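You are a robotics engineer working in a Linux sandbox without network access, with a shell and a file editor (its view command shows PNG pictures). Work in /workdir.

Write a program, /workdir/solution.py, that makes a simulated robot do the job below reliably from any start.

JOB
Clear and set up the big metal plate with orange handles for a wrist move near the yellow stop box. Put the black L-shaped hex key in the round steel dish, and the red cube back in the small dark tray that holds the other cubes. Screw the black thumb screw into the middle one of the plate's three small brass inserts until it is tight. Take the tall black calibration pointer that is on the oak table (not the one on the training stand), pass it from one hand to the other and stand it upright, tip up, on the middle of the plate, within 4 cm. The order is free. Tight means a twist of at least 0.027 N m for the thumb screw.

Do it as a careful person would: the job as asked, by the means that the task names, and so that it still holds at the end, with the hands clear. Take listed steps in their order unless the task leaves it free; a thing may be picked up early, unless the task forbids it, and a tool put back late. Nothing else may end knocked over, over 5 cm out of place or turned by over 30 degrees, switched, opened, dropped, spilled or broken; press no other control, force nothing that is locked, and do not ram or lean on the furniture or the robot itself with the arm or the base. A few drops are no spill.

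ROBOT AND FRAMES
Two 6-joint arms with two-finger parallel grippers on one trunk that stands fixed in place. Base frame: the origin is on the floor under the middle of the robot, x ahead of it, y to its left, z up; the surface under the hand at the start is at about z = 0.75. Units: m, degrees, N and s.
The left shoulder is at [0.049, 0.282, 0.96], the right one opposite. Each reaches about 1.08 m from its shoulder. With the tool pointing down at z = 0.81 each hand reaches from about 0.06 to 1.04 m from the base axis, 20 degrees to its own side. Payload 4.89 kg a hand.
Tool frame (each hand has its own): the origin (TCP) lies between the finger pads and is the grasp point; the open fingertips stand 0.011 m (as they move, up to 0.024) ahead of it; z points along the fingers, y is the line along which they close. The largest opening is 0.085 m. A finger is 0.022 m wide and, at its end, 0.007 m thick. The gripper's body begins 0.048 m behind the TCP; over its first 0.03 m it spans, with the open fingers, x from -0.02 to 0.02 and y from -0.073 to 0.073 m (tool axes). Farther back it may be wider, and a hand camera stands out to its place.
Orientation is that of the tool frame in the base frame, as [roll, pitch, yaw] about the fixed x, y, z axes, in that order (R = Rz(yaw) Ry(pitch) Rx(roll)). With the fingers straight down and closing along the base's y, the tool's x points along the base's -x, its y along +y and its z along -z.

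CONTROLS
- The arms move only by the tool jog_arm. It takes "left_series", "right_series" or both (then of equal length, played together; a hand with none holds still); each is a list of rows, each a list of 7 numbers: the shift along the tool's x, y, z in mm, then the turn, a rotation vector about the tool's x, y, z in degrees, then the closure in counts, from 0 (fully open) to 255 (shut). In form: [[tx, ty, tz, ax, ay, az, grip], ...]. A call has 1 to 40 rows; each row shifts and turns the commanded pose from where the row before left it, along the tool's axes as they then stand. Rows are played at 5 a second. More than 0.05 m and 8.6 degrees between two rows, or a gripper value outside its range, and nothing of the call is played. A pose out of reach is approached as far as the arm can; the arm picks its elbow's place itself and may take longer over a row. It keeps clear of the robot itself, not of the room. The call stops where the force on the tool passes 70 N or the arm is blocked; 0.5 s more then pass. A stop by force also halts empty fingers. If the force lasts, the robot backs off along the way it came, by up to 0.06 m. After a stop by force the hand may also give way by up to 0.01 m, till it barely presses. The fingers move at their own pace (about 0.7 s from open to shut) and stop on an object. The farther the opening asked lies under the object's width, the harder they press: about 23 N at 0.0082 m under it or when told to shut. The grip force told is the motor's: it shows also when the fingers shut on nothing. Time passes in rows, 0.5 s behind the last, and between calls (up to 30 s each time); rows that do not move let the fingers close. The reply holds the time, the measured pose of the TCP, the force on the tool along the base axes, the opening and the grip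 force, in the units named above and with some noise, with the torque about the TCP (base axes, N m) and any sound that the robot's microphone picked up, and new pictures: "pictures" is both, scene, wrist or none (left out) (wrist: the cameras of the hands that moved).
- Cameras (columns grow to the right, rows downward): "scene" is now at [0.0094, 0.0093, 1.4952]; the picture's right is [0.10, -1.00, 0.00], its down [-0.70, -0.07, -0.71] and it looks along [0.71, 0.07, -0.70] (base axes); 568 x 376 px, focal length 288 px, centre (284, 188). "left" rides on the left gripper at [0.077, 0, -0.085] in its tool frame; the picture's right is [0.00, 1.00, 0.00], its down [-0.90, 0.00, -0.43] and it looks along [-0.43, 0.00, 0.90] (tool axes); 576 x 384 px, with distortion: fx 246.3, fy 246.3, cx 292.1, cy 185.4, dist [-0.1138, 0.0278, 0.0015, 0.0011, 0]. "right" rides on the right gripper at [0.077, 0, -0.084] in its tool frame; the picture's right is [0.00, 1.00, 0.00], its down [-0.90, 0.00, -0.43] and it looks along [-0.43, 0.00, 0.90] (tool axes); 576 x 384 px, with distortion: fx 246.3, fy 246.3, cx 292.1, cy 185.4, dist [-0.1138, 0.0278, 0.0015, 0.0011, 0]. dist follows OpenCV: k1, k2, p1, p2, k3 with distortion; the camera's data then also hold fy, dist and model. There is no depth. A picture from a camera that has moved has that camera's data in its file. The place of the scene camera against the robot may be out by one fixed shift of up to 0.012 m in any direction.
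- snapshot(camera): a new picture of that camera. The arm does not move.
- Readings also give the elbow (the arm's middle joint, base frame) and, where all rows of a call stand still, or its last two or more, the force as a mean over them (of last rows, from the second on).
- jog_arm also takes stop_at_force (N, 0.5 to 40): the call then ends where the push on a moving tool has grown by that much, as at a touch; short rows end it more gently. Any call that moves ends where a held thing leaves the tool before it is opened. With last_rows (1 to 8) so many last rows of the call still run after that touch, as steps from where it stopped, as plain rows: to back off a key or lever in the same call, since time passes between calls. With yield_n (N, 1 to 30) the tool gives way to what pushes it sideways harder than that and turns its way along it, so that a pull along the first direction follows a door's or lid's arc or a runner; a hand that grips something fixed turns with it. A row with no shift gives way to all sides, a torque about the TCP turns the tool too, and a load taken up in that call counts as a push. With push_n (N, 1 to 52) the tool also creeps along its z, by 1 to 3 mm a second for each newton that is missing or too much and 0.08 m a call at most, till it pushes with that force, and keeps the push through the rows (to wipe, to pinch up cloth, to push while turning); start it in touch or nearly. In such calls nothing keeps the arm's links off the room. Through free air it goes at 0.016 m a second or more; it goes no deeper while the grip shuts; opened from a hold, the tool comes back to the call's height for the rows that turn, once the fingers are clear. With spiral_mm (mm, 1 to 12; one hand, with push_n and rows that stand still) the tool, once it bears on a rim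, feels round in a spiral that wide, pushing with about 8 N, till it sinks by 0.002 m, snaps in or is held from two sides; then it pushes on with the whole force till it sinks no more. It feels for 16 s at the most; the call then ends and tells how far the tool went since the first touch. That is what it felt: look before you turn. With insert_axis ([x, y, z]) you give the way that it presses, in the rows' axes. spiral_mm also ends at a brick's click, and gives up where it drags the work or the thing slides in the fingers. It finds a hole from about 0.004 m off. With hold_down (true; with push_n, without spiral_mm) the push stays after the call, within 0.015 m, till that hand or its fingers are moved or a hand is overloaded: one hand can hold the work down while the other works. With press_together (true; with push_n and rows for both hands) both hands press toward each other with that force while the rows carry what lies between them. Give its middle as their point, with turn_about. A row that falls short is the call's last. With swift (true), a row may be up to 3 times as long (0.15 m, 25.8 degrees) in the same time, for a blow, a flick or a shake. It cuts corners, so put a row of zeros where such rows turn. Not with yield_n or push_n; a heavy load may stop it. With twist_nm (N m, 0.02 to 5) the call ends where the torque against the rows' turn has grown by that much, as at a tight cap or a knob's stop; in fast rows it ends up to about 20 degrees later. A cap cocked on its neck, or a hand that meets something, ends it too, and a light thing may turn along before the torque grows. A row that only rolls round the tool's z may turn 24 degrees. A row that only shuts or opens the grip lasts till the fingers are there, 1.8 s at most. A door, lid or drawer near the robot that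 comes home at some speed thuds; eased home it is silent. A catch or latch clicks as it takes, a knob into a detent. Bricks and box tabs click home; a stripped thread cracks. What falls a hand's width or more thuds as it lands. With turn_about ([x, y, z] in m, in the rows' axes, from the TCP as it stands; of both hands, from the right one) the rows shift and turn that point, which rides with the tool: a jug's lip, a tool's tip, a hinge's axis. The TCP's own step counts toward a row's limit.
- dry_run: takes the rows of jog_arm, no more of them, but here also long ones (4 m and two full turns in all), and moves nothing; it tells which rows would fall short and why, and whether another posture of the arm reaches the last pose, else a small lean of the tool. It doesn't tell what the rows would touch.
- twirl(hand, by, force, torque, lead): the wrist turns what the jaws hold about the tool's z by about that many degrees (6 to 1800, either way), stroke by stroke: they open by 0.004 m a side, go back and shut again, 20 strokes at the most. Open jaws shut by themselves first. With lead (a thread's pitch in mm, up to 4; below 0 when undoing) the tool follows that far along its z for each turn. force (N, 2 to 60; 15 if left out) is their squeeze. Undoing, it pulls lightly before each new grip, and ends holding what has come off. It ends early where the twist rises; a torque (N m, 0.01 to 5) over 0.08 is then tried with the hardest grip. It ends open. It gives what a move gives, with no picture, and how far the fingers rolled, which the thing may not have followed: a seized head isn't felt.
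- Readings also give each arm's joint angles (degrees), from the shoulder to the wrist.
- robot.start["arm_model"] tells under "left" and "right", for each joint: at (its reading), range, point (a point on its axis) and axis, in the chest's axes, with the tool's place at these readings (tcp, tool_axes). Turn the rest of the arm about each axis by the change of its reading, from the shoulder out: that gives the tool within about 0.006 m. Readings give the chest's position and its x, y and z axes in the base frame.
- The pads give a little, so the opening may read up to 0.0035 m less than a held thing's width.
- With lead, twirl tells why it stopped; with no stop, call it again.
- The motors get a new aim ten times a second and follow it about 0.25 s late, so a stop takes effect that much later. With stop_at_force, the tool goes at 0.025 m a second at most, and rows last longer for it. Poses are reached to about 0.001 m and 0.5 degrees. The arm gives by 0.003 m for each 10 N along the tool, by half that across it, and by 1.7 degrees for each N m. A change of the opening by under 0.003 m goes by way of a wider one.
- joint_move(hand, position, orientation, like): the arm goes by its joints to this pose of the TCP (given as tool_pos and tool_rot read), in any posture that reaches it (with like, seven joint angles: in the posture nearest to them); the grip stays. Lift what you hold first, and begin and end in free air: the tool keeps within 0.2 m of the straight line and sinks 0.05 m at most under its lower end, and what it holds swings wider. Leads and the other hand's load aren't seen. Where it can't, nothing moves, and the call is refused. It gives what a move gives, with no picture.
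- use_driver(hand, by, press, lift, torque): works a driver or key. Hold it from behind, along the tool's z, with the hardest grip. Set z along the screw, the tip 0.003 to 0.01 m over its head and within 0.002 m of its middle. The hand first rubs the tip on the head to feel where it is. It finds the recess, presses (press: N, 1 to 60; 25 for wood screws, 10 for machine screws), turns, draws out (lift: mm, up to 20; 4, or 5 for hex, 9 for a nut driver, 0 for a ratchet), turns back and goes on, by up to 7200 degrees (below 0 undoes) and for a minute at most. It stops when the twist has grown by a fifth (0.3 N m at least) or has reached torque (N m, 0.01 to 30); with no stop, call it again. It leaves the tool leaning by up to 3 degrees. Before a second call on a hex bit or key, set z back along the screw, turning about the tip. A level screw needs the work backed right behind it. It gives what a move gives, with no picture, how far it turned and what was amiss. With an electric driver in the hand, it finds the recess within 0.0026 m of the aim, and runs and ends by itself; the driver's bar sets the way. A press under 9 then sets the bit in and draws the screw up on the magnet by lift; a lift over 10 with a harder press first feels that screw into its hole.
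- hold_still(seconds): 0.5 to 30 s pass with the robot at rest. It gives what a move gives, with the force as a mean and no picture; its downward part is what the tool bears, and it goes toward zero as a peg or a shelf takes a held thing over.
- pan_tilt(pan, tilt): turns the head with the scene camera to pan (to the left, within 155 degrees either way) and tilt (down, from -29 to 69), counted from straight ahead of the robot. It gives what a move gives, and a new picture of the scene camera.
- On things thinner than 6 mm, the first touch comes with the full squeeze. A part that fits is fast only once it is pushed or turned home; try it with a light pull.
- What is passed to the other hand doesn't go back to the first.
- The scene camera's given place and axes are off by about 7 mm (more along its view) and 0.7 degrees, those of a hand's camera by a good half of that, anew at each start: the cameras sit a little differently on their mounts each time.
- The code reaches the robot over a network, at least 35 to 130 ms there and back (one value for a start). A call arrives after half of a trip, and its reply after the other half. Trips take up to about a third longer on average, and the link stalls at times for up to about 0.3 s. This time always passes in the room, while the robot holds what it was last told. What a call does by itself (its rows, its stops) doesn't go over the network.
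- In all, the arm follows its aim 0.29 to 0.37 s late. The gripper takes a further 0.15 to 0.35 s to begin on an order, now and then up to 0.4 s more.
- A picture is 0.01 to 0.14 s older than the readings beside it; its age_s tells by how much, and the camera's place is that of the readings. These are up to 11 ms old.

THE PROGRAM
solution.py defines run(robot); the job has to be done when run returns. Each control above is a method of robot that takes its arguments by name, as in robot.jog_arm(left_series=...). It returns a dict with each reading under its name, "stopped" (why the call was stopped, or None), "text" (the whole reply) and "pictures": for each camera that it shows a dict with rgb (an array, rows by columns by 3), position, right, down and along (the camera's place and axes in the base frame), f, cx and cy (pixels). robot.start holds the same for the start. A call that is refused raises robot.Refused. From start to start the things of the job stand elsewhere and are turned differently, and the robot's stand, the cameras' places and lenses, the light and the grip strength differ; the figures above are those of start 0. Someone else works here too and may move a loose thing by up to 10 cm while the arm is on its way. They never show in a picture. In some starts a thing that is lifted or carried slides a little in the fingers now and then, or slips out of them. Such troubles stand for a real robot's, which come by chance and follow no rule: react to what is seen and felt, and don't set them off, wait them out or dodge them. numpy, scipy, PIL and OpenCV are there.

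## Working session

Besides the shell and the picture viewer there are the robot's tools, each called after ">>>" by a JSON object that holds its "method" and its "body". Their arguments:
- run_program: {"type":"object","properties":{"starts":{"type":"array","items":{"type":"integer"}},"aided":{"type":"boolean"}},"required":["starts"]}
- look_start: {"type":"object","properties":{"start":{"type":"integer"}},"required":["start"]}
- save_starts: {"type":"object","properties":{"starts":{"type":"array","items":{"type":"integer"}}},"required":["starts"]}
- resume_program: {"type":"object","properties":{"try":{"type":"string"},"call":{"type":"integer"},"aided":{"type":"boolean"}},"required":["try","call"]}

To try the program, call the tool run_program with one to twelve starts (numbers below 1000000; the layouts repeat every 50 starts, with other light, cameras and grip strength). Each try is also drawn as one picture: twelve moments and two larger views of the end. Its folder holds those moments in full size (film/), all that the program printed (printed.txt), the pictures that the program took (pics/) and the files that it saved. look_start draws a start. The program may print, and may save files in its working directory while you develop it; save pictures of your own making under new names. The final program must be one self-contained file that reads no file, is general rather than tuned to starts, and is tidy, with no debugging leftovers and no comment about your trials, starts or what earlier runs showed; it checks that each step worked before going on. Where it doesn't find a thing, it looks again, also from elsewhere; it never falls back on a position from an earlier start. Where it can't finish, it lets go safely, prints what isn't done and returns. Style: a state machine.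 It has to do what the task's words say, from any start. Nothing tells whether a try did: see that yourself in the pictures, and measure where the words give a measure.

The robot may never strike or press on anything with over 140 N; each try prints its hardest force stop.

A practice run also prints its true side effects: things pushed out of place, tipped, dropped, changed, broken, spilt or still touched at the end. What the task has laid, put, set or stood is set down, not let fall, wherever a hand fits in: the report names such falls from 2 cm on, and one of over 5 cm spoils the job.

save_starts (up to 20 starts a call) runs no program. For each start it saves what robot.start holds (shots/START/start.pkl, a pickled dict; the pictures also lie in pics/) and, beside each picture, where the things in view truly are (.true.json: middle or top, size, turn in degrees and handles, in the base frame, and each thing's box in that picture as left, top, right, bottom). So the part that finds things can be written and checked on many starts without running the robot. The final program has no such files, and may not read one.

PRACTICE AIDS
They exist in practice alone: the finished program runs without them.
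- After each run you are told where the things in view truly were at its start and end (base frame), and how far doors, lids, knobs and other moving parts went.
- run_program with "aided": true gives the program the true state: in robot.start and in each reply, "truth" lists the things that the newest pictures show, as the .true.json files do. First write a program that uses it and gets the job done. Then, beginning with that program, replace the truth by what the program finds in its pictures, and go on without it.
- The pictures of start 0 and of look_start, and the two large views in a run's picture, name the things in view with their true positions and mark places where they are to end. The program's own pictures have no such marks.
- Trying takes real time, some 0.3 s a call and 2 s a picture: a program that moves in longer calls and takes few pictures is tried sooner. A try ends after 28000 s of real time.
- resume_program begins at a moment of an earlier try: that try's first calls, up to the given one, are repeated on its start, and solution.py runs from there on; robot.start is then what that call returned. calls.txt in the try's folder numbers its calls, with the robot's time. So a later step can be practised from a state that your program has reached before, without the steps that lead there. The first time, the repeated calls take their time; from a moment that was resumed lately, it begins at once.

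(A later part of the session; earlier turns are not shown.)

>>> {"method": "run_program", "body": {"starts": [154,159,205,210,217], "aided": true}}

```text
start 154: the program ran to its end; ended at 672 s after 308 calls; force stops 0; side effects: hex key was dropped, not set down; hex key was let fall 5 cm into its place; picture: runs/027_start154/film.png
truly, at the start (base frame, m): hex key middle [0.82, -0.18, 0.784], turned -90.0 degrees; parts dish top [0.343, -0.368, 0.764], turned -25.0 degrees; red practice cube middle [0.8, -0.01, 0.797], turned -90.0 degrees; cube tray top [0.512, 0.185, 0.752], turned -90.0 degrees; calibration pointer middle [0.454, -0.148, 0.818], turned 32.0 degrees; fixture plate middle [0.857, -0.01, 0.785], turned -90.0 degrees; yellow box stop release knob middle [0.685, 0.197, 0.874], turned to -0.0 degrees (shut 0.0, open 40.0); steel parts dish middle [0.343, -0.368, 0.771], turned -25.0 degrees; yellow stop box middle [0.685, 0.204, 0.823], turned -90.0 degrees; black practice cube middle [0.531, 0.185, 0.768], turned -89.0 degrees; blue practice cube middle [0.493, 0.185, 0.768], turned -90.0 degrees; yellow practice cube middle [0.531, 0.223, 0.768], turned -91.0 degrees; green practice cube middle [0.493, 0.147, 0.768], turned -88.0 degrees; cube tray middle [0.512, 0.185, 0.758], turned -90.0 degrees; thumb screw middle [0.4, 0.02, 0.764], turned -90.0 degrees
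truly, at the end (base frame, m): hex key middle [0.351, -0.317, 0.752], turned 158.0 degrees; parts dish top [0.343, -0.368, 0.764], turned -25.0 degrees; red practice cube middle [0.8, -0.01, 0.797], turned -90.0 degrees; cube tray top [0.512, 0.185, 0.752], turned -90.0 degrees; calibration pointer middle [0.454, -0.148, 0.818], turned 32.0 degrees; fixture plate middle [0.857, -0.01, 0.785], turned -90.0 degrees; steel parts dish middle [0.343, -0.368, 0.771], turned -25.0 degrees; turntable power switch middle [0.302, -0.85, 0.823], turned to 0.0 degrees (shut 0.0, open 60.0)
truly, parts that move: yellow box stop release knob turns from 0 (shut) to 40 (open) degrees: -0 at the start, -0 to -0 on the way, -0 at the end; yellow box stop button slides from 0 (shut) to 5 (open) mm: -0 at the start, -0 to -0 on the way, -0 at the end; mouse wheel turns from 0 (shut) to 360 (open) degrees: -0 at the start, -0 to -0 on the way, -0 at the end; laptop lid turns from 0 (shut) to 113 (open) degrees: 113.1 at the start, 113.1 to 113.1 on the way, 113.1 at the end; laptop space key slides from 0 (shut) to 1 (open) mm: -0 at the start, -0 to -0 on the way, -0 at the end; laptop enter key slides from 0 (shut) to 1 (open) mm: -0 at the start, -0 to -0 on the way, -0 at the end; laptop power key slides from 0 (shut) to 1 (open) mm: -0 at the start, -0 to -0 on the way, -0 at the end; turntable power switch turns from 0 (shut) to 60 (open) degrees: 0 at the start, 0 to 0 on the way, 0 at the end
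PLACE: the hex key slipped out of the right hand
PICK: the hex key slipped out of the right hand
PLACE: the hex key slipped out of the right hand
PLACE: the hex key slipped out of the right hand
PLACE: the hex key slipped out of the right hand
FIND: the hex key is nowhere to be seen
FIND: the hex key is nowhere to be seen
Not done: hex key.

start 159: the program ran to its end; ended at 506 s after 247 calls; force stops 0; side effects: none; picture: runs/027_start159/film.png
truly, at the start (base frame, m): hex key middle [0.87, -0.13, 0.784], turned -90.0 degrees; parts dish top [0.491, -0.212, 0.764], turned 119.0 degrees; red practice cube middle [0.85, 0.04, 0.797], turned -90.0 degrees; cube tray top [0.562, 0.235, 0.752], turned -90.0 degrees; calibration pointer middle [0.295, -0.125, 0.818], turned 21.0 degrees; fixture plate middle [0.907, 0.04, 0.785], turned -90.0 degrees; steel parts dish middle [0.491, -0.212, 0.771], turned 119.0 degrees; yellow box stop release knob middle [0.735, 0.247, 0.874], turned to -0.0 degrees (shut 0.0, open 40.0); blue practice cube middle [0.543, 0.235, 0.768], turned -90.0 degrees; green practice cube middle [0.543, 0.197, 0.768], turned -88.0 degrees; black practice cube middle [0.581, 0.235, 0.768], turned -89.0 degrees; yellow practice cube middle [0.581, 0.273, 0.768], turned -91.0 degrees; cube tray middle [0.562, 0.235, 0.758], turned -90.0 degrees; yellow stop box middle [0.735, 0.254, 0.823], turned -90.0 degrees; thumb screw middle [0.45, 0.07, 0.764], turned -90.0 degrees
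truly, at the end (base frame, m): hex key middle [0.492, -0.212, 0.766], turned -119.0 degrees; parts dish top [0.491, -0.212, 0.764], turned 119.0 degrees; red practice cube middle [0.85, 0.04, 0.797], turned -90.0 degrees; cube tray top [0.562, 0.235, 0.752], turned -90.0 degrees; middle threaded brass insert middle [0.729, -0.023, 0.778], turned -90.0 degrees; calibration pointer middle [0.295, -0.125, 0.818], turned 21.0 degrees; fixture plate middle [0.907, 0.04, 0.785], turned -90.0 degrees; turntable power switch middle [0.352, -0.8, 0.823], turned to 0.0 degrees (shut 0.0, open 60.0); turntable mode switch middle [0.352, -0.855, 0.823], turned to 0.0 degrees (shut 0.0, open 60.0)
truly, parts that move: yellow box stop release knob turns from 0 (shut) to 40 (open) degrees: -0 at the start, -0 to -0 on the way, -0 at the end; yellow box stop button slides from 0 (shut) to 5 (open) mm: -0 at the start, -0 to -0 on the way, -0 at the end; mouse wheel turns from 0 (shut) to 360 (open) degrees: -0 at the start, -0 to -0 on the way, -0 at the end; turntable power switch turns from 0 (shut) to 60 (open) degrees: 0 at the start, 0 to 0 on the way, 0 at the end; turntable mode switch turns from 0 (shut) to 60 (open) degrees: 0 at the start, 0 to 0 on the way, 0 at the end
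PLACE: the hex key slipped out of the right hand
PICK: the hex key slipped out of the right hand
PLACE: the hex key slipped out of the right hand
PLACE: the hex key slipped out of the right hand
PLACE: the hex key slipped out of the right hand
All done.

start 205: the program ran to its end; ended at 458 s after 216 calls; force stops 0; side effects: none; picture: runs/027_start205/film.png
truly, at the start (base frame, m): hex key middle [0.92, -0.08, 0.784], turned -90.0 degrees; parts dish top [0.376, -0.129, 0.764], turned -46.0 degrees; red practice cube middle [0.9, 0.09, 0.797], turned -90.0 degrees; cube tray top [0.612, 0.285, 0.752], turned -90.0 degrees; calibration pointer middle [0.52, 0.188, 0.818], turned 87.0 degrees; fixture plate middle [0.957, 0.09, 0.785], turned -90.0 degrees; steel parts dish middle [0.376, -0.129, 0.771], turned -46.0 degrees; green practice cube middle [0.593, 0.247, 0.768], turned -88.0 degrees; blue practice cube middle [0.593, 0.285, 0.768], turned -90.0 degrees; thumb screw middle [0.5, 0.12, 0.764], turned -90.0 degrees; yellow box stop release knob middle [0.785, 0.296, 0.874], turned to -0.0 degrees (shut 0.0, open 40.0); black practice cube middle [0.631, 0.285, 0.768], turned -89.0 degrees; yellow practice cube middle [0.631, 0.323, 0.768], turned -91.0 degrees; cube tray middle [0.612, 0.285, 0.758], turned -90.0 degrees; yellow stop box middle [0.785, 0.304, 0.823], turned -90.0 degrees
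truly, at the end (base frame, m): hex key middle [0.395, -0.114, 0.766], turned -154.0 degrees; parts dish top [0.394, -0.116, 0.764], turned -28.0 degrees; red practice cube middle [0.9, 0.09, 0.797], turned -90.0 degrees; cube tray top [0.612, 0.285, 0.752], turned -90.0 degrees; middle threaded brass insert middle [0.779, 0.027, 0.778], turned -90.0 degrees; calibration pointer middle [0.52, 0.188, 0.818], turned 87.0 degrees; fixture plate middle [0.957, 0.09, 0.785], turned -90.0 degrees; turntable power switch middle [0.402, -0.75, 0.823], turned to 0.0 degrees (shut 0.0, open 60.0); turntable mode switch middle [0.402, -0.805, 0.823], turned to 0.0 degrees (shut 0.0, open 60.0); turntable speed switch middle [0.402, -0.86, 0.823], turned to 0.0 degrees (shut 0.0, open 60.0)
truly, parts that move: yellow box stop release knob turns from 0 (shut) to 40 (open) degrees: -0 at the start, -0 to -0 on the way, -0 at the end; turntable power switch turns from 0 (shut) to 60 (open) degrees: 0 at the start, 0 to 0 on the way, 0 at the end; yellow box stop button slides from 0 (shut) to 5 (open) mm: -0 at the start, -0 to -0 on the way, -0 at the end; mouse wheel turns from 0 (shut) to 360 (open) degrees: -0 at the start, -0 to -0 on the way, -0 at the end; turntable mode switch turns from 0 (shut) to 60 (open) degrees: 0 at the start, 0 to 0 on the way, 0 at the end; turntable speed switch turns from 0 (shut) to 60 (open) degrees: 0 at the start, 0 to 0 on the way, 0 at the end
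PLACE: the hex key slipped out of the right hand
PLACE: the hex key slipped out of the right hand
PICK: the hex key slipped out of the right hand
PLACE: the hex key slipped out of the right hand
PLACE: the hex key slipped out of the right hand
All done.

start 210: the program ran to its end; ended at 784 s after 329 calls; force stops 0; side effects: none; picture: runs/027_start210/film.png
truly, at the start (base frame, m): hex key middle [0.87, -0.08, 0.784], turned -90.0 degrees; parts dish top [0.355, -0.243, 0.764], turned 105.0 degrees; red practice cube middle [0.85, 0.09, 0.797], turned -90.0 degrees; cube tray top [0.562, 0.285, 0.752], turned -90.0 degrees; calibration pointer middle [0.352, 0.105, 0.818], turned 13.0 degrees; fixture plate middle [0.907, 0.09, 0.785], turned -90.0 degrees; yellow box stop release knob middle [0.735, 0.297, 0.874], turned to -0.0 degrees (shut 0.0, open 40.0); yellow stop box middle [0.735, 0.304, 0.823], turned -90.0 degrees; yellow practice cube middle [0.581, 0.323, 0.768], turned -91.0 degrees; black practice cube middle [0.581, 0.285, 0.768], turned -89.0 degrees; blue practice cube middle [0.543, 0.285, 0.768], turned -90.0 degrees; green practice cube middle [0.543, 0.247, 0.768], turned -88.0 degrees; cube tray middle [0.562, 0.285, 0.758], turned -90.0 degrees; steel parts dish middle [0.355, -0.243, 0.771], turned 105.0 degrees; thumb screw middle [0.45, 0.12, 0.764], turned -90.0 degrees
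truly, at the end (base frame, m): hex key middle [0.451, -0.147, 0.752], turned -23.0 degrees; parts dish top [0.355, -0.243, 0.764], turned 105.0 degrees; red practice cube middle [0.85, 0.09, 0.797], turned -90.0 degrees; cube tray top [0.562, 0.285, 0.752], turned -90.0 degrees; middle threaded brass insert middle [0.729, 0.027, 0.778], turned -90.0 degrees; calibration pointer middle [0.352, 0.105, 0.818], turned 13.0 degrees; fixture plate middle [0.907, 0.09, 0.785], turned -90.0 degrees; turntable power switch middle [0.352, -0.75, 0.823], turned to 0.0 degrees (shut 0.0, open 60.0); turntable mode switch middle [0.352, -0.805, 0.823], turned to 0.0 degrees (shut 0.0, open 60.0); steel parts dish middle [0.355, -0.243, 0.771], turned 105.0 degrees; turntable speed switch middle [0.352, -0.86, 0.823], turned to 0.0 degrees (shut 0.0, open 60.0); yellow practice cube middle [0.581, 0.323, 0.768], turned -91.0 degrees; blue practice cube middle [0.543, 0.285, 0.768], turned -90.0 degrees; turntable disc middle [0.495, -0.86, 0.822], turned to 0.0 degrees (shut 0.0, open 360.0)
truly, parts that move: yellow box stop release knob turns from 0 (shut) to 40 (open) degrees: -0 at the start, -0 to -0 on the way, -0 at the end; turntable power switch turns from 0 (shut) to 60 (open) degrees: 0 at the start, 0 to 0 on the way, 0 at the end; yellow box stop button slides from 0 (shut) to 5 (open) mm: -0 at the start, -0 to -0 on the way, -0 at the end; turntable disc turns from 0 (shut) to 360 (open) degrees: 0 at the start, 0 to 0 on the way, 0 at the end; turntable mode switch turns from 0 (shut) to 60 (open) degrees: 0 at the start, 0 to 0 on the way, 0 at the end; laptop lid turns from 0 (shut) to 113 (open) degrees: 113.1 at the start, 113.1 to 113.1 on the way, 113.1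 at the end; laptop space key slides from 0 (shut) to 1 (open) mm: -0 at the start, -0 to -0 on the way, -0 at the end; mouse wheel turns from 0 (shut) to 360 (open) degrees: -0 at the start, -0 to -0 on the way, -0 at the end
PLACE: the hex key slipped out of the right hand
FIND: the hex key is nowhere to be seen
FIND: the hex key is nowhere to be seen
PLACE: the hex key slipped out of the right hand
PLACE: the hex key slipped out of the right hand
Not done: hex key.

start 217: the program ran to its end; ended at 590 s after 296 calls; force stops 0; side effects: none; picture: runs/027_start217/film.png
truly, at the start (base frame, m): hex key middle [0.87, -0.13, 0.784], turned -90.0 degrees; parts dish top [0.358, -0.059, 0.764], turned -28.0 degrees; red practice cube middle [0.85, 0.04, 0.797], turned -90.0 degrees; cube tray top [0.562, 0.235, 0.752], turned -90.0 degrees; calibration pointer middle [0.432, 0.157, 0.818], turned 78.0 degrees; fixture plate middle [0.907, 0.04, 0.785], turned -90.0 degrees; yellow box stop release knob middle [0.735, 0.247, 0.874], turned to -0.0 degrees (shut 0.0, open 40.0); yellow stop box middle [0.735, 0.254, 0.823], turned -90.0 degrees; black practice cube middle [0.581, 0.235, 0.768], turned -89.0 degrees; blue practice cube middle [0.543, 0.235, 0.768], turned -90.0 degrees; yellow practice cube middle [0.581, 0.273, 0.768], turned -91.0 degrees; green practice cube middle [0.543, 0.197, 0.768], turned -88.0 degrees; cube tray middle [0.562, 0.235, 0.758], turned -90.0 degrees; thumb screw middle [0.45, 0.07, 0.764], turned -90.0 degrees
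truly, at the end (base frame, m): hex key middle [0.359, -0.056, 0.766], turned 44.0 degrees; parts dish top [0.358, -0.059, 0.764], turned -28.0 degrees; red practice cube middle [0.85, 0.04, 0.797], turned -90.0 degrees; cube tray top [0.562, 0.235, 0.752], turned -90.0 degrees; middle threaded brass insert middle [0.729, -0.023, 0.778], turned -90.0 degrees; calibration pointer middle [0.432, 0.157, 0.818], turned 78.0 degrees; fixture plate middle [0.907, 0.04, 0.785], turned -90.0 degrees; turntable power switch middle [0.352, -0.8, 0.823], turned to 0.0 degrees (shut 0.0, open 60.0); turntable mode switch middle [0.352, -0.855, 0.823], turned to 0.0 degrees (shut 0.0, open 60.0)
truly, parts that move: yellow box stop release knob turns from 0 (shut) to 40 (open) degrees: -0 at the start, -0 to -0 on the way, -0 at the end; turntable power switch turns from 0 (shut) to 60 (open) degrees: 0 at the start, 0 to 0 on the way, 0 at the end; yellow box stop button slides from 0 (shut) to 5 (open) mm: -0 at the start, -0 to -0 on the way, -0 at the end; laptop lid turns from 0 (shut) to 113 (open) degrees: 113.1 at the start, 113.1 to 113.1 on the way, 113.1 at the end; laptop space key slides from 0 (shut) to 1 (open) mm: -0 at the start, -0 to -0 on the way, -0 at the end; mouse wheel turns from 0 (shut) to 360 (open) degrees: -0 at the start, -0 to -0 on the way, -0 at the end; laptop enter key slides from 0 (shut) to 1 (open) mm: -0 at the start, -0 to -0 on the way, -0 at the end; laptop power key slides from 0 (shut) to 1 (open) mm: -0 at the start, -0 to -0 on the way, -0 at the end
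PLACE: the hex key slipped out of the right hand
PICK: the hex key is no longer where it was
SET_ASIDE: the hex key slipped out of the right hand
PLACE: the hex key slipped out of the right hand
PLACE: the hex key slipped out of the right hand
PLACE: the hex key slipped out of the right hand
All done.
```

```bash
cd /workdir && for s in 154 159 205; do echo == $s; grep -B14 "SETBACK pick" runs/027_start$s/log.txt | sed 's/  */ /g; s/jog_arm //' | cut -c1-190; done
```

```text
== 154
 176.9 r 1 [ 0.4609 -0.3084 0.8192 61.6 -11.6 ] w 0.0221 F [-0.1, 0.0, -0.1] pic#29 
 176.9 track hex key OK 0.97 at [ 0.4467 -0.3025 0.7523] yaw -118 flipped err [-0.3 -0.5 0.3] pic#29 cpu 0.0
 179.8 r 11 {'stop_at_force': 3} [ 0.4567 -0.3151 0.7809 61.6 -11.6 ] w 0.0221 F [-0.1, 0.4, 0.0] 
 180.7 r 1 [ 0.4567 -0.3151 0.7809 61.6 -11.6 ] w 0.0221 F [0.3, -0.6, 0.2] pic#30 
 180.7 track hex key OK 0.96 at [ 0.4468 -0.3025 0.7523] yaw -118 flipped err [-0.2 -0.5 0.3] pic#30 cpu 0.0
 182.3 r 8 {'stop_at_force': 3} [ 0.4567 -0.316 0.7758 61.6 -11.6 ] w 0.0221 F [0.2, 0.3, 0.1] STOP stopped in row 5 (right hand): the force on the tool changed by as much as was asked; the 
 183.4 r 2 [ 0.4568 -0.3155 0.7758 61.6 -11.6 ] w 0.0221 F [0.0, 0.0, 3.0] 
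 185.3 r 1 [ 0.4568 -0.315 0.7762 61.6 -11.6 ] w 0.0089 F [-0.8, -0.9, 2.7] 
 186.4 r 1 [ 0.4567 -0.315 0.7762 61.6 -11.5 ] w 0.0058 F [-0.7, -0.1, 3.6] 
 192.1 r 1 [ 0.4568 -0.315 0.7762 61.6 -11.5 ] w 0.0058 F [-0.6, -0.5, 2.5] 
 193.2 r 2 [ 0.4568 -0.3149 0.7764 61.6 -11.6 ] w 0.0058 F [-0.1, 0.0, 0.3] 
 195.0 r 7 {'stop_at_force': 8} [ 0.4672 -0.3075 0.7803 61.6198 -11.4 ] w 0.0 F [1.6, 1.8, 4.8] STOP stopped in row 6 (right hand): the force on the tool changed by as much as was asked; the
 196.7 r 1 [ 0.4669 -0.3077 0.7805 61.6196 -11.3 ] w 0.02 F [0.0, 0.2, -0.6] 
 199.3 hold_still r 0 {'seconds': 2} [ 0.4669 -0.3077 0.7805 61.6196 -11.3 ] w 0.02 F [-0.3, -1.2, -0.5] 
 199.3 SETBACK pick the hex key slipped out of the right hand
== 159
 181.1 r 2 [ 0.6067 -0.1313 0.8187 -252.3319 -19.9001] w 0.0152 F [-1.0, -0.6, -0.7] 
 182.0 r 1 [ 0.6066 -0.1313 0.8186 -252.3319 -19.9001] w 0.0152 F [0.3, 0.3, -0.3] pic#31 
 182.0 track hex key OK 0.95 at [ 0.6395 -0.1854 0.7525] yaw -72 upright err [-0.5 -0.4 0.5] pic#31 cpu 0.0
 185.0 r 11 {'stop_at_force': 3} [ 0.6076 -0.1443 0.7806 -252.2319 -19.9001] w 0.0152 F [-0.6, -0.3, -0.2] 
 185.9 r 1 [ 0.6077 -0.1442 0.7807 -252.2319 -19.9001] w 0.0152 F [-0.3, -0.4, -1.1] pic#32 
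 185.9 track hex key OK 0.93 at [ 0.6395 -0.1851 0.7525] yaw -72 upright err [-0.5 -0.1 0.5] pic#32 cpu 0.0
 187.6 r 8 {'stop_at_force': 3} [ 0.6092 -0.1444 0.7765 -252.2319 -19.9001] w 0.0152 F [-0.1, 0.2, 0.1] STOP stopped in row 5 (right hand): the force on the tool changed by as much as was as
 188.7 r 2 [ 0.6091 -0.1449 0.7764 -252.3323 -19.8001] w 0.0152 F [-0.9, 1.4, 2.2] 
 190.0 r 1 [ 0.6088 -0.1448 0.7764 -252.2661 -19.8 ] w 0.0084 F [-0.5, -0.4, 2.5] 
 191.3 r 1 [ 0.6086 -0.1444 0.7774 -252.2661 -19.8 ] w 0.0036 F [-1.4, -0.2, 4.5] 
 197.0 r 1 [ 0.609 -0.1445 0.7777 -252.3319 -19.9001] w 0.0034 F [-0.7, 0.4, 4.7] 
 198.2 r 2 [ 0.6092 -0.144 0.7792 -252.2661 -19.8 ] w 0.0001 F [-0.6, 0.6, 3.9] 
 199.5 r 1 [ 0.609 -0.1452 0.7768 -252.2661 -19.8 ] w 0.0199 F [-0.2, 0.3, 0.0] 
 202.1 hold_still r 0 {'seconds': 2} [ 0.609 -0.1451 0.7769 -252.2661 -19.8 ] w 0.0199 F [0.0, 0.6, 0.3] 
 202.1 SETBACK pick the hex key slipped out of the right hand
== 205
 240.5 track hex key OK 0.97 at [ 0.4862 -0.0412 0.7523] yaw -70 upright err [ 0.2 -0.2 0.3] pic#37 cpu 0.0
 243.5 r 11 {'stop_at_force': 3} [ 0.4616 -0.0203 0.7805 -250.1 -12. ] w 0.0216 F [-0.3, 0.1, 0.5] 
 244.4 r 1 [ 0.4616 -0.0202 0.7806 -250.1 -12. ] w 0.0216 F [-0.4, -1.0, -0.1] pic#38 
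 244.4 track hex key OK 0.96 at [ 0.4865 -0.0413 0.7523] yaw -70 upright err [ 0.5 -0.3 0.3] pic#38 cpu 0.0
 246.0 r 8 {'stop_at_force': 3} [ 0.4616 -0.02 0.7758 -250.1 -12. ] w 0.0216 F [0.4, 0.0, 0.8] STOP stopped in row 5 (right hand): the force on the tool changed by as much as was asked; the 
 247.2 r 2 [ 0.4621 -0.0199 0.7758 -250. -12. ] w 0.0216 F [-0.7, 0.0, 3.7] 
 248.9 r 1 [ 0.4621 -0.0196 0.7759 -250. -11.9 ] w 0.007 F [-0.4, -0.2, 3.3] 
 250.0 r 1 [ 0.4621 -0.0197 0.7761 -249.9794 -11.9 ] w 0.0055 F [-0.3, -0.4, 3.9] 
 250.9 r 1 [ 0.4621 -0.0196 0.7761 -249.9794 -11.9 ] w 0.0055 F [-0.3, -0.1, 3.0] 
 250.9 slide_clear -> True
 252.5 r 4 [ 0.4623 -0.0207 0.7898 -250. -11.9 ] w 0.0054 F [0.7, -0.7, -0.6] 
 254.8 r 2 [ 0.4618 -0.0199 0.8202 -249.9794 -11.9 ] w 0.0 F [1.0, -0.1, -0.4] STOP stopped in row 2 (right hand): the held thing left the tool; the commanded pose is now the measured one 
 256.3 r 1 [ 0.4618 -0.02 0.8202 -249.9794 -11.9 ] w 0.02 F [0.2, -0.9, -0.6] 
 258.8 hold_still r 0 {'seconds': 2} [ 0.4618 -0.0199 0.8202 -249.9794 -11.9 ] w 0.02 F [0.0, 0.0, 0.2] 
 258.8 SETBACK pick the hex key slipped out of the right hand
```

```bash
cd /workdir && echo 154; grep -E "STATE|SETBACK|INDUCED|plan|spot|->" runs/027_start154/log.txt | sed 's/  */ /g' | cut -c1-150 | sed -n '/INDUCED/,$p' | tail -70 | head -50; echo 210;  grep -E "STATE|SETBACK|INDUCED|plan|spot|->" runs/027_start210/log.txt | sed 's/  */ /g' | cut -c1-150 | sed -n '/INDUCED/,$p' | grep -v "spot dish" | head -90
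```

```text
154
 350.4 STATE PLACE hex key
 350.4 INDUCED DROP hex key [ 0.3413 -0.2778 0.8338 138.8936 -11.5 ]
 368.4 SETBACK place the hex key slipped out of the right hand
 368.4 STATE RECOVER hex key
 368.4 STATE FIND hex key
 371.5 spot dish OK 0.98 at [ 0.3427 -0.3681 0.7498] yaw 3 upright err [ -0.3 -0.1 -21.2] pic#50 cpu 0.0
 374.5 spot hex key OK 0.44 at [ 0.3546 -0.3166 0.7663] yaw 158 upright err [ 3.6 0.4 14.3] pic#51 cpu 0.7
 380.7 spot3 hex key NO 0.38 at [ 0.3546 -0.3166 0.7663] yaw 158 upright err [ 3.6 0.4 14.3] pic#51 cpu 2.5
 386.2 spot hex key OK 0.49 at [ 0.3528 -0.318 0.7663] yaw 156 upright err [ 1.8 -1. 14.3] pic#54 cpu 1.3
 390.0 spot hex key NO 0.41 at [ 0.3528 -0.318 0.7663] yaw 156 upright err [ 1.8 -1. 14.3] pic#55 cpu 0.7
 397.3 spot hex key OK 0.81 at [ 0.3447 -0.3121 0.7663] yaw 157 upright err [-6.3 4.9 14.3] pic#56 cpu 1.7
 402.3 spot hex key OK 0.57 at [ 0.3491 -0.3166 0.7663] yaw 158 upright err [-1.9 0.4 14.3] pic#57 cpu 0.8
 409.2 spot3 hex key OK 0.46 at [ 0.3493 -0.3164 0.7663] yaw 159 upright err [-1.7 0.6 14.3] pic#57 cpu 2.2
 415.9 spot hex key NO 0.38 true [ 0.351 -0.317 0.752] pic#60 cpu 0.4
 420.0 spot hex key NO 0.00 true [ 0.351 -0.317 0.752] pic#61 cpu 0.6
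 424.8 spot hex key NO 0.00 true [ 0.351 -0.317 0.752] pic#62 cpu 0.4
 434.0 spot hex key NO 0.00 true [ 0.351 -0.317 0.752] pic#63 cpu 0.2
 437.5 spot hex key NO 0.40 true [ 0.351 -0.317 0.752] pic#64 cpu 0.4
 441.2 spot hex key NO 0.18 true [ 0.351 -0.317 0.752] pic#65 cpu 0.4
 445.3 spot hex key NO 0.37 true [ 0.351 -0.317 0.752] pic#66 cpu 0.8
 454.2 spot hex key NO 0.00 true [ 0.351 -0.317 0.752] pic#67 cpu 0.2
 457.7 spot hex key NO 0.41 true [ 0.351 -0.317 0.752] pic#68 cpu 1.0
 462.0 spot hex key OK 0.74 at [ 0.3481 -0.3145 0.7663] yaw 156 upright err [-2.9 2.5 14.3] pic#69 cpu 1.1
 466.0 spot hex key OK 0.56 at [ 0.3494 -0.3168 0.7663] yaw 158 upright err [-1.6 0.2 14.3] pic#70 cpu 0.9
 473.0 spot3 hex key OK 0.45 at [ 0.3504 -0.3146 0.7663] yaw 162 upright err [-0.6 2.4 14.3] pic#70 cpu 2.6
 479.7 spot hex key OK 0.46 at [0.1828 0.0084 0.7523] yaw 90 upright err [-168.2 325.4 0.3] pic#73 cpu 0.7
 483.3 spot hex key NO 0.34 at [0.1828 0.0084 0.7523] yaw 90 upright err [-168.2 325.4 0.3] pic#74 cpu 0.5
 491.0 spot hex key NO 0.32 true [ 0.351 -0.317 0.752] pic#75 cpu 0.5
 496.8 spot hex key OK 0.48 at [1.0845 0.3393 0.7843] yaw 90 upright err [733.5 656.3 32.3] pic#76 cpu 0.5
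 500.8 spot hex key NO 0.39 at [1.0845 0.3393 0.7843] yaw 90 upright err [733.5 656.3 32.3] pic#77 cpu 0.4
 505.0 spot hex key NO 0.00 true [ 0.351 -0.317 0.752] pic#78 cpu 0.3
 515.1 spot hex key OK 0.45 at [ 1.0564 -0.3893 0.7843] yaw -0 upright err [705.4 -72.3 32.3] pic#79 cpu 0.6
 519.0 spot hex key OK 0.42 at [ 1.1154 -0.3473 0.7843] yaw 90 flipped err [764.4 -30.3 32.3] pic#80 cpu 0.3
 522.0 spot hex key NO 0.41 at [ 1.1154 -0.3473 0.7843] yaw 90 flipped err [764.4 -30.3 32.3] pic#81 cpu 0.4
 525.4 spot hex key NO 0.00 true [ 0.351 -0.317 0.752] pic#82 cpu 0.2
 525.4 SETBACK find the hex key is nowhere to be seen
 525.4 STATE RECOVER hex key
 525.4 STATE CHOOSE hex key
 525.4 STATE FIND hex key
 530.5 spot dish OK 0.99 at [ 0.3432 -0.3679 0.7498] yaw 1 upright err [ 0.2 0.1 -21.2] pic#83 cpu 0.0
 534.0 spot hex key OK 0.82 at [ 0.3447 -0.3121 0.7663] yaw 157 upright err [-6.3 4.9 14.3] pic#84 cpu 1.8
 539.0 spot hex key OK 0.57 at [ 0.3491 -0.3166 0.7663] yaw 158 upright err [-1.9 0.4 14.3] pic#85 cpu 0.8
 545.9 spot3 hex key OK 0.46 at [ 0.3495 -0.316 0.7663] yaw 159 upright err [-1.5 1. 14.3] pic#85 cpu 2.2
 552.6 spot hex key OK 0.42 at [ 0.6802 -0.4218 0.7523] yaw -180 upright err [ 329.2 -104.8 0.3] pic#88 cpu 0.5
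 556.0 spot hex key NO 0.00 at [ 0.6802 -0.4218 0.7523] yaw -180 upright err [ 329.2 -104.8 0.3] pic#89 cpu 0.2
 559.6 spot hex key NO 0.00 true [ 0.351 -0.317 0.752] pic#90 cpu 0.5
 564.2 spot hex key NO 0.00 true [ 0.351 -0.317 0.752] pic#91 cpu 0.3
 573.3 spot hex key NO 0.00 true [ 0.351 -0.317 0.752] pic#92 cpu 0.2
 576.8 spot hex key NO 0.36 true [ 0.351 -0.317 0.752] pic#93 cpu 0.5
 580.6 spot hex key NO 0.18 true [ 0.351 -0.317 0.752] pic#94 cpu 0.4
210
 194.0 INDUCED DROP hex key [ 0.3923 -0.1395 0.8321 43.5776 0. ]
 217.3 SETBACK place the hex key slipped out of the right hand
 217.3 STATE RECOVER hex key
 217.3 STATE FIND hex key
 225.6 spot hex key OK 0.59 at [ 0.6178 -0.0313 0.7525] yaw 2 flipped err [-19.2 -0.3 0.5] pic#36 cpu 0.5
 228.8 spot hex key OK 0.54 at [ 0.6138 -0.001 0.7525] yaw 2 upright err [-23.2 30. 0.5] pic#37 cpu 0.6
 235.8 spot3 hex key OK 0.52 at [ 0.6123 -0.0188 0.7605] yaw 1 hooked err [-24.7 12.2 8.5] pic#37 cpu 2.2
 241.4 spot hex key OK 0.57 at [ 0.6177 -0.0319 0.7525] yaw 2 flipped err [-19.3 -0.9 0.5] pic#40 cpu 0.6
 245.0 spot hex key OK 0.54 at [ 0.6138 -0.001 0.7525] yaw 2 upright err [-23.2 30. 0.5] pic#41 cpu 0.6
 252.0 spot3 hex key OK 0.50 at [ 0.6119 -0.0188 0.7605] yaw 1 hooked err [-25.1 12.2 8.5] pic#41 cpu 2.2
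 259.6 spot hex key OK 0.52 at [0.2757 0.4486 0.7525] yaw 52 upright err [-361.3 479.6 0.5] pic#44 cpu 1.6
 264.2 spot hex key OK 0.47 at [0.2317 0.3308 0.7525] yaw -90 flipped err [-405.3 361.8 0.5] pic#45 cpu 0.6
 269.1 spot hex key NO 0.35 at [0.2317 0.3308 0.7525] yaw -90 flipped err [-405.3 361.8 0.5] pic#46 cpu 0.5
 276.9 spot hex key NO 0.00 true None pic#47 cpu 0.2
 281.0 spot hex key NO 0.18 true [ 0.637 -0.031 0.752] pic#48 cpu 0.6
 285.1 spot hex key NO 0.29 true None pic#49 cpu 0.7
 295.2 spot hex key NO 0.00 true None pic#50 cpu 0.2
 298.8 spot hex key NO 0.33 true [ 0.637 -0.031 0.752] pic#51 cpu 0.4
 302.6 spot hex key OK 0.57 at [ 0.6191 -0.0014 0.7525] yaw 2 upright err [-17.9 29.6 0.5] pic#52 cpu 0.6
 306.7 spot hex key OK 0.63 at [ 0.6445 -0.0595 0.7525] yaw 90 upright err [ 7.5 -28.5 0.5] pic#53 cpu 0.6
 309.9 spot hex key OK 0.57 at [ 0.5939 -0.0017 0.7525] yaw -178 flipped err [-43.1 29.3 0.5] pic#54 cpu 0.7
 313.6 spot hex key OK 0.53 at [ 0.6218 -0.0011 0.7525] yaw 2 upright err [-15.2 29.9 0.5] pic#55 cpu 0.6
 317.3 spot hex key OK 0.68 at [ 0.6135 -0.0311 0.7637] yaw -178 upright PROPPED err [-23.5 -0.1 11.7] pic#56 cpu 0.6
 324.3 spot3 hex key OK 0.60 at [ 0.6158 -0.001 0.7525] yaw 2 upright err [-21.2 30. 0.5] pic#56 cpu 1.9
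 334.8 spot hex key NO 0.00 true [ 0.637 -0.031 0.752] pic#59 cpu 0.2
 338.4 spot hex key OK 0.52 at [ 0.2329 -0.2419 0.7525] yaw -90 flipped err [-404.1 -210.9 0.5] pic#60 cpu 1.0
 342.4 spot hex key NO 0.36 at [ 0.2329 -0.2419 0.7525] yaw -90 flipped err [-404.1 -210.9 0.5] pic#61 cpu 0.9
 346.8 spot hex key OK 0.43 at [0.2332 0.0348 0.7525] yaw 90 upright err [-403.8 65.8 0.5] pic#62 cpu 1.0
 351.2 spot hex key NO 0.35 at [0.2332 0.0348 0.7525] yaw 90 upright err [-403.8 65.8 0.5] pic#63 cpu 0.5
 354.7 spot hex key NO 0.39 true [ 0.637 -0.031 0.752] pic#64 cpu 0.5
 363.0 spot hex key OK 0.52 at [0.2322 0.2658 0.7525] yaw 90 upright err [-404.8 296.8 0.5] pic#65 cpu 0.9
 367.0 spot hex key NO 0.36 at [0.2322 0.2658 0.7525] yaw 90 upright err [-404.8 296.8 0.5] pic#66 cpu 0.6
 373.1 spot hex key NO 0.00 true [ 0.637 -0.031 0.752] pic#67 cpu 0.2
 377.2 spot hex key NO 0.41 true [ 0.637 -0.031 0.752] pic#68 cpu 0.4
 384.4 spot hex key OK 0.47 at [ 1.1048 -0.2829 0.7845] yaw -3 upright err [ 467.8 -251.9 32.5] pic#69 cpu 0.4
 395.3 spot hex key NO 0.00 true None pic#70 cpu 0.1
 398.9 spot hex key NO 0.00 true None pic#71 cpu 0.2
 398.9 SETBACK find the hex key is nowhere to be seen
 398.9 STATE RECOVER hex key
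 398.9 STATE CHOOSE hex key
 398.9 STATE FIND hex key
 408.1 spot hex key OK 0.51 at [ 0.2707 -0.4358 0.7525] yaw -51 flipped err [-366.3 -404.8 0.5] pic#73 cpu 1.9
 413.4 spot hex key NO 0.38 at [ 0.2707 -0.4358 0.7525] yaw -51 flipped err [-366.3 -404.8 0.5] pic#74 cpu 0.8
 418.9 spot hex key NO 0.00 true None pic#75 cpu 0.3
 423.1 spot hex key NO 0.16 true [ 0.637 -0.031 0.752] pic#76 cpu 0.6
 427.1 spot hex key NO 0.32 true None pic#77 cpu 0.6
 437.2 spot hex key NO 0.00 true None pic#78 cpu 0.2
 440.9 spot hex key NO 0.34 true [ 0.637 -0.031 0.752] pic#79 cpu 0.4
 444.7 spot hex key OK 0.57 at [ 0.6193 -0.0011 0.7525] yaw 2 upright err [-17.7 29.9 0.5] pic#80 cpu 0.6
 448.7 spot hex key OK 0.65 at [ 0.6445 -0.0595 0.7525] yaw 91 upright err [ 7.5 -28.5 0.5] pic#81 cpu 0.6
 452.1 spot hex key OK 0.65 at [ 0.6 -0.0015 0.7525] yaw -178 flipped err [-37. 29.5 0.5] pic#82 cpu 0.7
 455.9 spot hex key OK 0.52 at [ 0.6213 -0.0016 0.7525] yaw 2 upright err [-15.7 29.4 0.5] pic#83 cpu 0.6
 459.6 spot hex key OK 0.65 at [ 0.6441 -0.0593 0.7525] yaw 90 upright err [ 7.1 -28.3 0.5] pic#84 cpu 0.8
 463.0 spot hex key OK 0.63 at [ 0.5996 -0.0014 0.7525] yaw -178 flipped err [-37.4 29.6 0.5] pic#85 cpu 0.5
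 471.8 spot hex key NO 0.00 true [ 0.637 -0.031 0.752] pic#86 cpu 0.1
 475.3 spot hex key OK 0.50 at [ 0.2326 -0.2818 0.7525] yaw -90 flipped err [-404.4 -250.8 0.5] pic#87 cpu 1.0
 479.4 spot hex key OK 0.43 at [ 0.2277 -0.4206 0.7525] yaw -91 flipped err [-409.3 -389.6 0.5] pic#88 cpu 0.8
 483.4 spot hex key NO 0.38 at [ 0.2277 -0.4206 0.7525] yaw -91 flipped err [-409.3 -389.6 0.5] pic#89 cpu 0.9
 488.4 spot hex key OK 0.48 at [ 0.2435 -0.0867 0.8 ] yaw -91 flipped PROPPED err [-393.5 -55.7 48. ] pic#90 cpu 0.9
 492.3 spot hex key OK 0.45 at [ 0.2308 -0.1905 0.7525] yaw -90 flipped err [-406.2 -159.5 0.5] pic#91 cpu 0.7
 496.1 spot hex key OK 0.54 at [ 0.2591 -0.0647 0.7525] yaw 95 flipped err [-377.9 -33.7 0.5] pic#92 cpu 0.9
 501.2 spot hex key OK 0.48 at [0.2323 0.126 0.7525] yaw -90 flipped err [-404.7 157. 0.5] pic#93 cpu 0.7
 505.0 spot hex key NO 0.37 at [0.2323 0.126 0.7525] yaw -90 flipped err [-404.7 157. 0.5] pic#94 cpu 0.7
 513.5 spot hex key OK 0.54 at [0.2319 0.266 0.7525] yaw 90 upright err [-405.1 297. 0.5] pic#95 cpu 0.7
 517.2 spot hex key NO 0.40 true None pic#96 cpu 0.9
 523.7 spot hex key NO 0.00 true None pic#97 cpu 0.2
 527.8 spot hex key NO 0.36 true None pic#98 cpu 0.5
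 535.2 spot hex key OK 0.47 true None pic#99 cpu 0.5
 546.1 spot hex key NO 0.00 true None pic#100 cpu 0.1
 553.3 spot hex key NO 0.00 true None pic#101 cpu 0.3
 553.3 SETBACK find the hex key is nowhere to be seen
 553.3 STATE RECOVER hex key
 553.3 STATE CHOOSE hex key
 553.3 STATE FIND hex key
 564.6 spot hex key OK 0.51 at [0.2742 0.4473 0.7525] yaw 51 upright err [-362.8 478.3 0.5] pic#103 cpu 1.6
 569.3 spot hex key OK 0.44 at [0.2314 0.3379 0.7525] yaw 90 upright err [-405.6 368.9 0.5] pic#104 cpu 0.6
 573.1 spot hex key OK 0.46 at [0.2296 0.3045 0.8109] yaw 101 upright PROPPED err [-407.4 335.5 58.9] pic#105 cpu 0.8
 581.0 spot3 hex key NO 0.30 at [0.2296 0.3045 0.8109] yaw 101 upright PROPPED err [-407.4 335.5 58.9] pic#105 cpu 3.3
 591.6 spot hex key NO 0.00 true None pic#108 cpu 0.2
 595.7 spot hex key NO 0.00 true [ 0.637 -0.031 0.752] pic#109 cpu 0.6
 599.7 spot hex key NO 0.31 true None pic#110 cpu 0.5
 609.7 spot hex key NO 0.00 true None pic#111 cpu 0.2
 613.3 spot hex key NO 0.34 true [ 0.637 -0.031 0.752] pic#112 cpu 0.3
 617.1 spot hex key OK 0.58 at [ 0.619 -0.0014 0.7525] yaw 2 upright err [-18. 29.6 0.5] pic#113 cpu 0.6
 621.1 spot hex key OK 0.63 at [ 0.615 -0.031 0.7525] yaw 2 flipped err [-22. 0. 0.5] pic#114 cpu 0.5
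 628.0 spot3 hex key OK 0.60 at [ 0.5983 -0.0014 0.7525] yaw -178 flipped err [-38.7 29.6 0.5] pic#114 cpu 2.1
 633.2 spot hex key OK 0.52 at [ 0.6216 -0.0012 0.7525] yaw 2 upright err [-15.4 29.8 0.5] pic#117 cpu 0.9
 637.1 spot hex key OK 0.65 at [ 0.6147 -0.031 0.7525] yaw 2 flipped err [-22.3 0. 0.5] pic#118 cpu 0.5
 643.9 spot3 hex key OK 0.63 at [ 0.6152 -0.001 0.7525] yaw 2 upright err [-21.8 30. 0.5] pic#118 cpu 2.7
 643.9 STATE PICK hex key
```

```bash
cd /workdir && python3 dev/build.py dev && cat dev/src/c_vision.py
```

```text
1920 lines
# -------------------------------------------------------------------------------------- vision

def camera_pose(picture):
    pose = np.eye(4)
    pose[:3] = np.column_stack([picture[key] for key in ("right", "down", "along", "position")])
    return pose


class View:
    """A picture without its lens distortion. In each of its tints one kind of thing is dark."""

    def __init__(self, picture, pose, covers=()):
        self.lens = np.array([[picture["f"], 0, picture["cx"]],
                              [0, picture.get("fy", picture["f"]), picture["cy"]], [0, 0, 1.0]])
        rgb = np.ascontiguousarray(picture["rgb"][..., :3])
        if picture.get("dist") is not None:
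            rgb = cv2.undistort(rgb, self.lens, np.array(picture["dist"], float))
        self.covers = list(covers)
        self.stand_at(pose)
        self.rgb = cv2.GaussianBlur(rgb.astype(np.float32), (0, 0), 0.6)
        red, green, blue = (self.rgb + 8).transpose(2, 0, 1)
        pale = (self.rgb.min(axis=2) + 8) / (self.rgb.max(axis=2) + 8)
        self.tints = {"dark": red,
                      "red": np.clip(np.maximum(green, blue) / red, 0.3, 0.75) - 0.2,
                      "vivid": np.minimum(pale, 0.45),
                      "steel": np.clip((red - blue) / (red + 20), 0.15, 0.4)}

    def stand_at(self, pose):
        self.pose, self.matrix = pose, self.lens @ inverse(pose)[:3]

    def project(self, points):
        image = np.asarray(points) @ self.matrix[:, :3].T + self.matrix[:, 3]
        return image[..., :2] / np.maximum(image[..., 2:], 0.01)

    def scale(self, point):
        """Pixels to a metre at this point."""
        return self.lens[0, 0] / norm(point - self.pose[:3, 3])

    def masked(self, image, covers=()):
        """A copy of an image with NaN where the fingers or other known parts are in the way."""
        hidden = np.zeros(image.shape, np.uint8)
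        for part in self.covers + list(covers):
            if (part @ self.matrix[2, :3] + self.matrix[2, 3]).max() > 0.01:
                hull = cv2.convexHull(np.round(self.project(part)).astype(np.int32))
                cv2.fillConvexPoly(hidden, hull, 1)
        return np.where(cv2.dilate(hidden, np.ones((5, 5), np.uint8)), np.nan, image)

    @staticmethod
    def sample(image, pixels, order=1):
        return ndimage.map_coordinates(image, np.moveaxis(pixels[..., ::-1], -1, 0), order=order,
                                       cval=np.nan)


def contrast(inner, outer):
    """1 where the inside is at most half as bright as the outside, 0 where they are alike."""
    return np.clip(2 * (outer - inner) / outer, -0.5, 1)


def search(view, image, thing, stances, spots, variety):
    """Rough poses of a thing that rests on one of the ground spots, the likeliest first.

    Up to `variety` differently turned ones are given for one place and stance.
    """
    guesses = []
    for stance in stances:
        rest, yaws = thing.resting(stance), thing.stances[stance][2]
        parts = [carry(rest, part) for part in thing.seen]
        anchor = parts[0].mean(axis=0)
        halves = np.array([min(cv2.minAreaRect(1000 * part[:, :2].astype(np.float32))[1]) / 2000
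                           for part in parts])
        centres = spots + anchor[2] * UP
        middle = view.sample(image, view.project(centres), 0)
        centres, middle = centres[np.isfinite(middle)], middle[np.isfinite(middle)]
        if not len(centres):
            continue
        gap = (2.5 / view.scale(np.median(centres, axis=0)) + 0.002
               + 0.3 * min(np.ptp(parts[0][:, 2]), 0.03))
        ring = np.array([compass(yaw) for yaw in range(0, 360, 45)]) * (1.5 * halves[0] + gap)
        around = view.sample(image, view.project(centres[:, None] + ring), 0)
        promise = np.nan_to_num(contrast(middle[:, None], around), nan=0.5).mean(axis=1)
        centres = centres[np.argsort(-promise)[:min((promise > 0.3).sum(), 60000 // len(yaws))]]

        points, normals, owners = border([1000 * part[:, :2] for part in parts], parts, 15, 4)
        points[:, 2] = [parts[owner][:, 2].mean() for owner in owners]
        outward = level(normals)
        probes = np.stack([points - outward * np.minimum(halves[owners], gap)[:, None],
                           points + outward * gap]) - anchor
        for yaw in yaws:
            places = centres[:, None, None] + carry(frame(yaw=yaw), probes)
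            inner, outer = view.sample(image, view.project(places), 0).transpose(1, 0, 2)
            scores = np.nan_to_num(contrast(inner, outer), nan=0.3).mean(axis=1)
            turned = frame(yaw=yaw) @ frame(-anchor) @ rest
            guesses += [(scores[i], stance, centres[i], frame(centres[i]) @ turned)
                        for i in np.argsort(-scores)[:12] if scores[i] > 0.35]
    chosen = []
    for _, stance, centre, pose in sorted(guesses, key=lambda guess: -guess[0]):
        rivals = [other for other in chosen if other[0] == stance]
        likeness = [pose[:3, :2].ravel() @ other[2][:3, :2].ravel()
                    for other in rivals if norm(centre - other[1]) < 0.025]
        is_new = len(likeness) < variety and max(likeness, default=0) < 1.85
        if is_new and len(rivals) < variety + 4:
            chosen.append((stance, centre, pose))
    return [(stance, pose) for stance, _, pose in chosen]


def edges(view, image, thing, pose, reach):
    """Outline points of a thing, and how far out and how strong the edge found at each is."""
    parts = [carry(pose, part) for part in thing.seen]
    points, normals, owners = border([view.project(part) for part in parts], parts, 3, 2)
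    steps = np.arange(-reach - 2.5, reach + 2.6, 0.5)
    pixels = view.project(points)
    profiles = view.sample(image, pixels[:, None] + steps[:, None] * normals[:, None])
    visible = np.isfinite(profiles[:, np.abs(steps) <= 3]).all(axis=1)
    windows = np.lib.stride_tricks.sliding_window_view(profiles[visible], 11, axis=1)
    steps = steps[5:-5]
    strength = np.nan_to_num(contrast(windows[..., :6].min(axis=2), windows[..., 5:].max(axis=2)))
    slope = np.nan_to_num(windows[..., 6] - windows[..., 4]).clip(0) * strength.clip(0) ** 2
    best = (slope * np.exp(-0.5 * (steps / reach) ** 2)).argmax(axis=1)
    weights = slope ** 2 * (np.abs(steps - steps[best, None]) <= 1) + 1e-12
    shifts = weights @ steps / weights.sum(axis=1)
    return (points[visible], normals[visible], owners[visible], shifts,
            strength[np.arange(len(best)), best].clip(0), visible.mean())


def fit(sights, thing, pose, freedoms, slack=0.008, in_sight=0.75):
    """Slides a thing's outline onto the edges in some (view, image) pairs; gives pose and score.

    `freedoms` are the twists by which the thing can move. The score suffers where less than the
    share `in_sight` of the outline can be seen.
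    """
    scale = sights[0][0].scale(pose[:3, 3])
    for reach in np.round([max(3, slack * scale), max(3, slack * scale / 2), 3, 3]):
        rows = []
        for view, image in sights:
            points, normals, _, shifts, strength, _ = edges(view, image, thing, pose, reach)
            own, before = carry(inverse(pose), points), view.project(points)
            moved = np.array([view.project(carry(twisted(pose, twist), own)) for twist in freedoms])
            rows.append((((moved - before) * normals).sum(axis=2).T, shifts, strength))
        slopes, shifts, strength = map(np.concatenate, zip(*rows))
        change = np.zeros(len(freedoms))
        for _ in range(6):
            weights = strength ** 2 / (1 + ((slopes @ change - shifts) / (reach / 3)) ** 2)
            change = np.linalg.solve(slopes.T * weights @ slopes + 0.03 * np.eye(len(freedoms)),
                                     slopes.T * weights @ shifts)
        pose = twisted(pose, change @ freedoms)
    return pose, np.mean([match(*sight, thing, pose, in_sight) for sight in sights])


def match(view, image, thing, pose, in_sight):
    """How well the outline of a thing, and that of its worst part, lie on edges: from 0 to 1."""
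    points, _, owners, shifts, strength, share = edges(view, image, thing, pose, 3)
    if len(points) < 8:
        return 0.0
    size = np.ptp(np.vstack(thing.seen), axis=0).max()
    tolerance = 1.5 + view.scale(pose[:3, 3]) * (0.0003 + 0.01 * size)
    agreement = strength * np.exp(-(shifts / tolerance) ** 2)
    each = [agreement[owners == owner].mean() for owner in set(owners)
            if (owners == owner).sum() > 7]
    score = 0.7 * agreement.mean() + 0.3 * min(each, default=agreement.mean())
    return score * min(1.0, share / in_sight)


def brass_map(view, spots):
    """How much yellower than its surroundings the plate is at each spot of a patch."""
    red, _, blue = view.rgb.transpose(2, 0, 1)
    yellow = (red - blue) / (cv2.blur(red, (15, 15)) + 20)
    values = view.sample(view.masked(yellow), view.project(spots))
    seen = values[np.isfinite(values)]
    return np.nan_to_num(values - (np.median(seen) if len(seen) else 0))


def patch(centre, yaw, half, step):
    """Square of level points around a centre, as rows and columns."""
    offsets = np.arange(-half, half + step / 2, step)
    points = carry(frame(centre, yaw), level(grid(offsets, offsets)))
    return points.reshape(len(offsets), len(offsets), 3)


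def colourfulness(view, centre):
    """How strongly coloured the picture is about a point, from 0 to 1."""
    pixels = view.project(patch(centre, 0, 0.008, 0.002))
    vividness = (view.rgb.max(axis=2) - view.rgb.min(axis=2)) / (view.rgb.max(axis=2) + 30)
    return np.nan_to_num(view.sample(vividness, pixels), nan=0.3).mean()


def find_insert_row(view, plate):
    """The middle one of three brass rings in a row, near where the plate's pose puts it."""
    spots = patch(carry(plate, INSERT_ROW), heading(plate[:, 0]), 0.06, 0.002)
    rings = []
    for place in (-1, 0, 1):
        brass = brass_map(view, spots + place * INSERT_SPACING * plate[:3, 1])
        brass = ndimage.gaussian_filter(brass, 1)
        spot = brass - ndimage.grey_opening(brass, 9)
        rings.append(ndimage.maximum_filter(spot, 5) if place else spot)
    score = np.min(rings, axis=0)
    return spots.reshape(-1, 3)[score.argmax()] if score.max() > 0.06 else None


def find_ring(view, guess):
    """Pixel of the dark bore of the brass ring near a point, or None."""
    spots = patch(guess, 0, 0.022, 0.0005)
    brass = brass_map(view, spots)
    blob = ndimage.gaussian_filter(brass, 5) - ndimage.gaussian_filter(brass, 12)
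    blob[norm(spots - guess, axis=2) > 0.016] = 0
    if blob.max() < 0.04:
        return None
    centre = spots.reshape(-1, 3)[blob.argmax()]
    light = view.sample(view.masked(view.tints["dark"]), view.project(spots))
    for radius in (0.0045, 0.004, 0.004):
        inside = norm(spots - centre, axis=2) < radius
        bore = (np.percentile(light[inside], 60) - light[inside]).clip(0)
        if not bore.max() > 0.15 * light[inside].max():
            return None
        centre = bore @ spots[inside] / bore.sum()
    return view.project(centre)


def adjust(sightings, row, yaw):
    """Solves for a hand camera's mount and the row of inserts from rings seen in many views.

    A sighting is (view, ring number, pixel). Gives the mount's correction, the middle insert, the
    plate's yaw and the sightings' errors in pixels.
    """
    def unpack(x):
        correction = frame(x[:3] * 0.004, *x[3:6] * 0.5)
        return correction, row + x[6:9] * [0.02, 0.02, 0.001], yaw + 3 * x[9]

    def errors(x):
        correction, middle, turn = unpack(x)
        result = []
        for view, number, pixel in sightings:
            point = middle + number * INSERT_SPACING * compass(turn + 90)
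            image = view.lens @ carry(inverse(view.pose @ correction), point)
            result.append(image[:2] / image[2] - pixel)
        return np.array(result)

    best = least_squares(lambda x: np.append(errors(x) / 0.3, x), np.zeros(10), loss="soft_l1").x
    return *unpack(best), norm(errors(best), axis=1)
```

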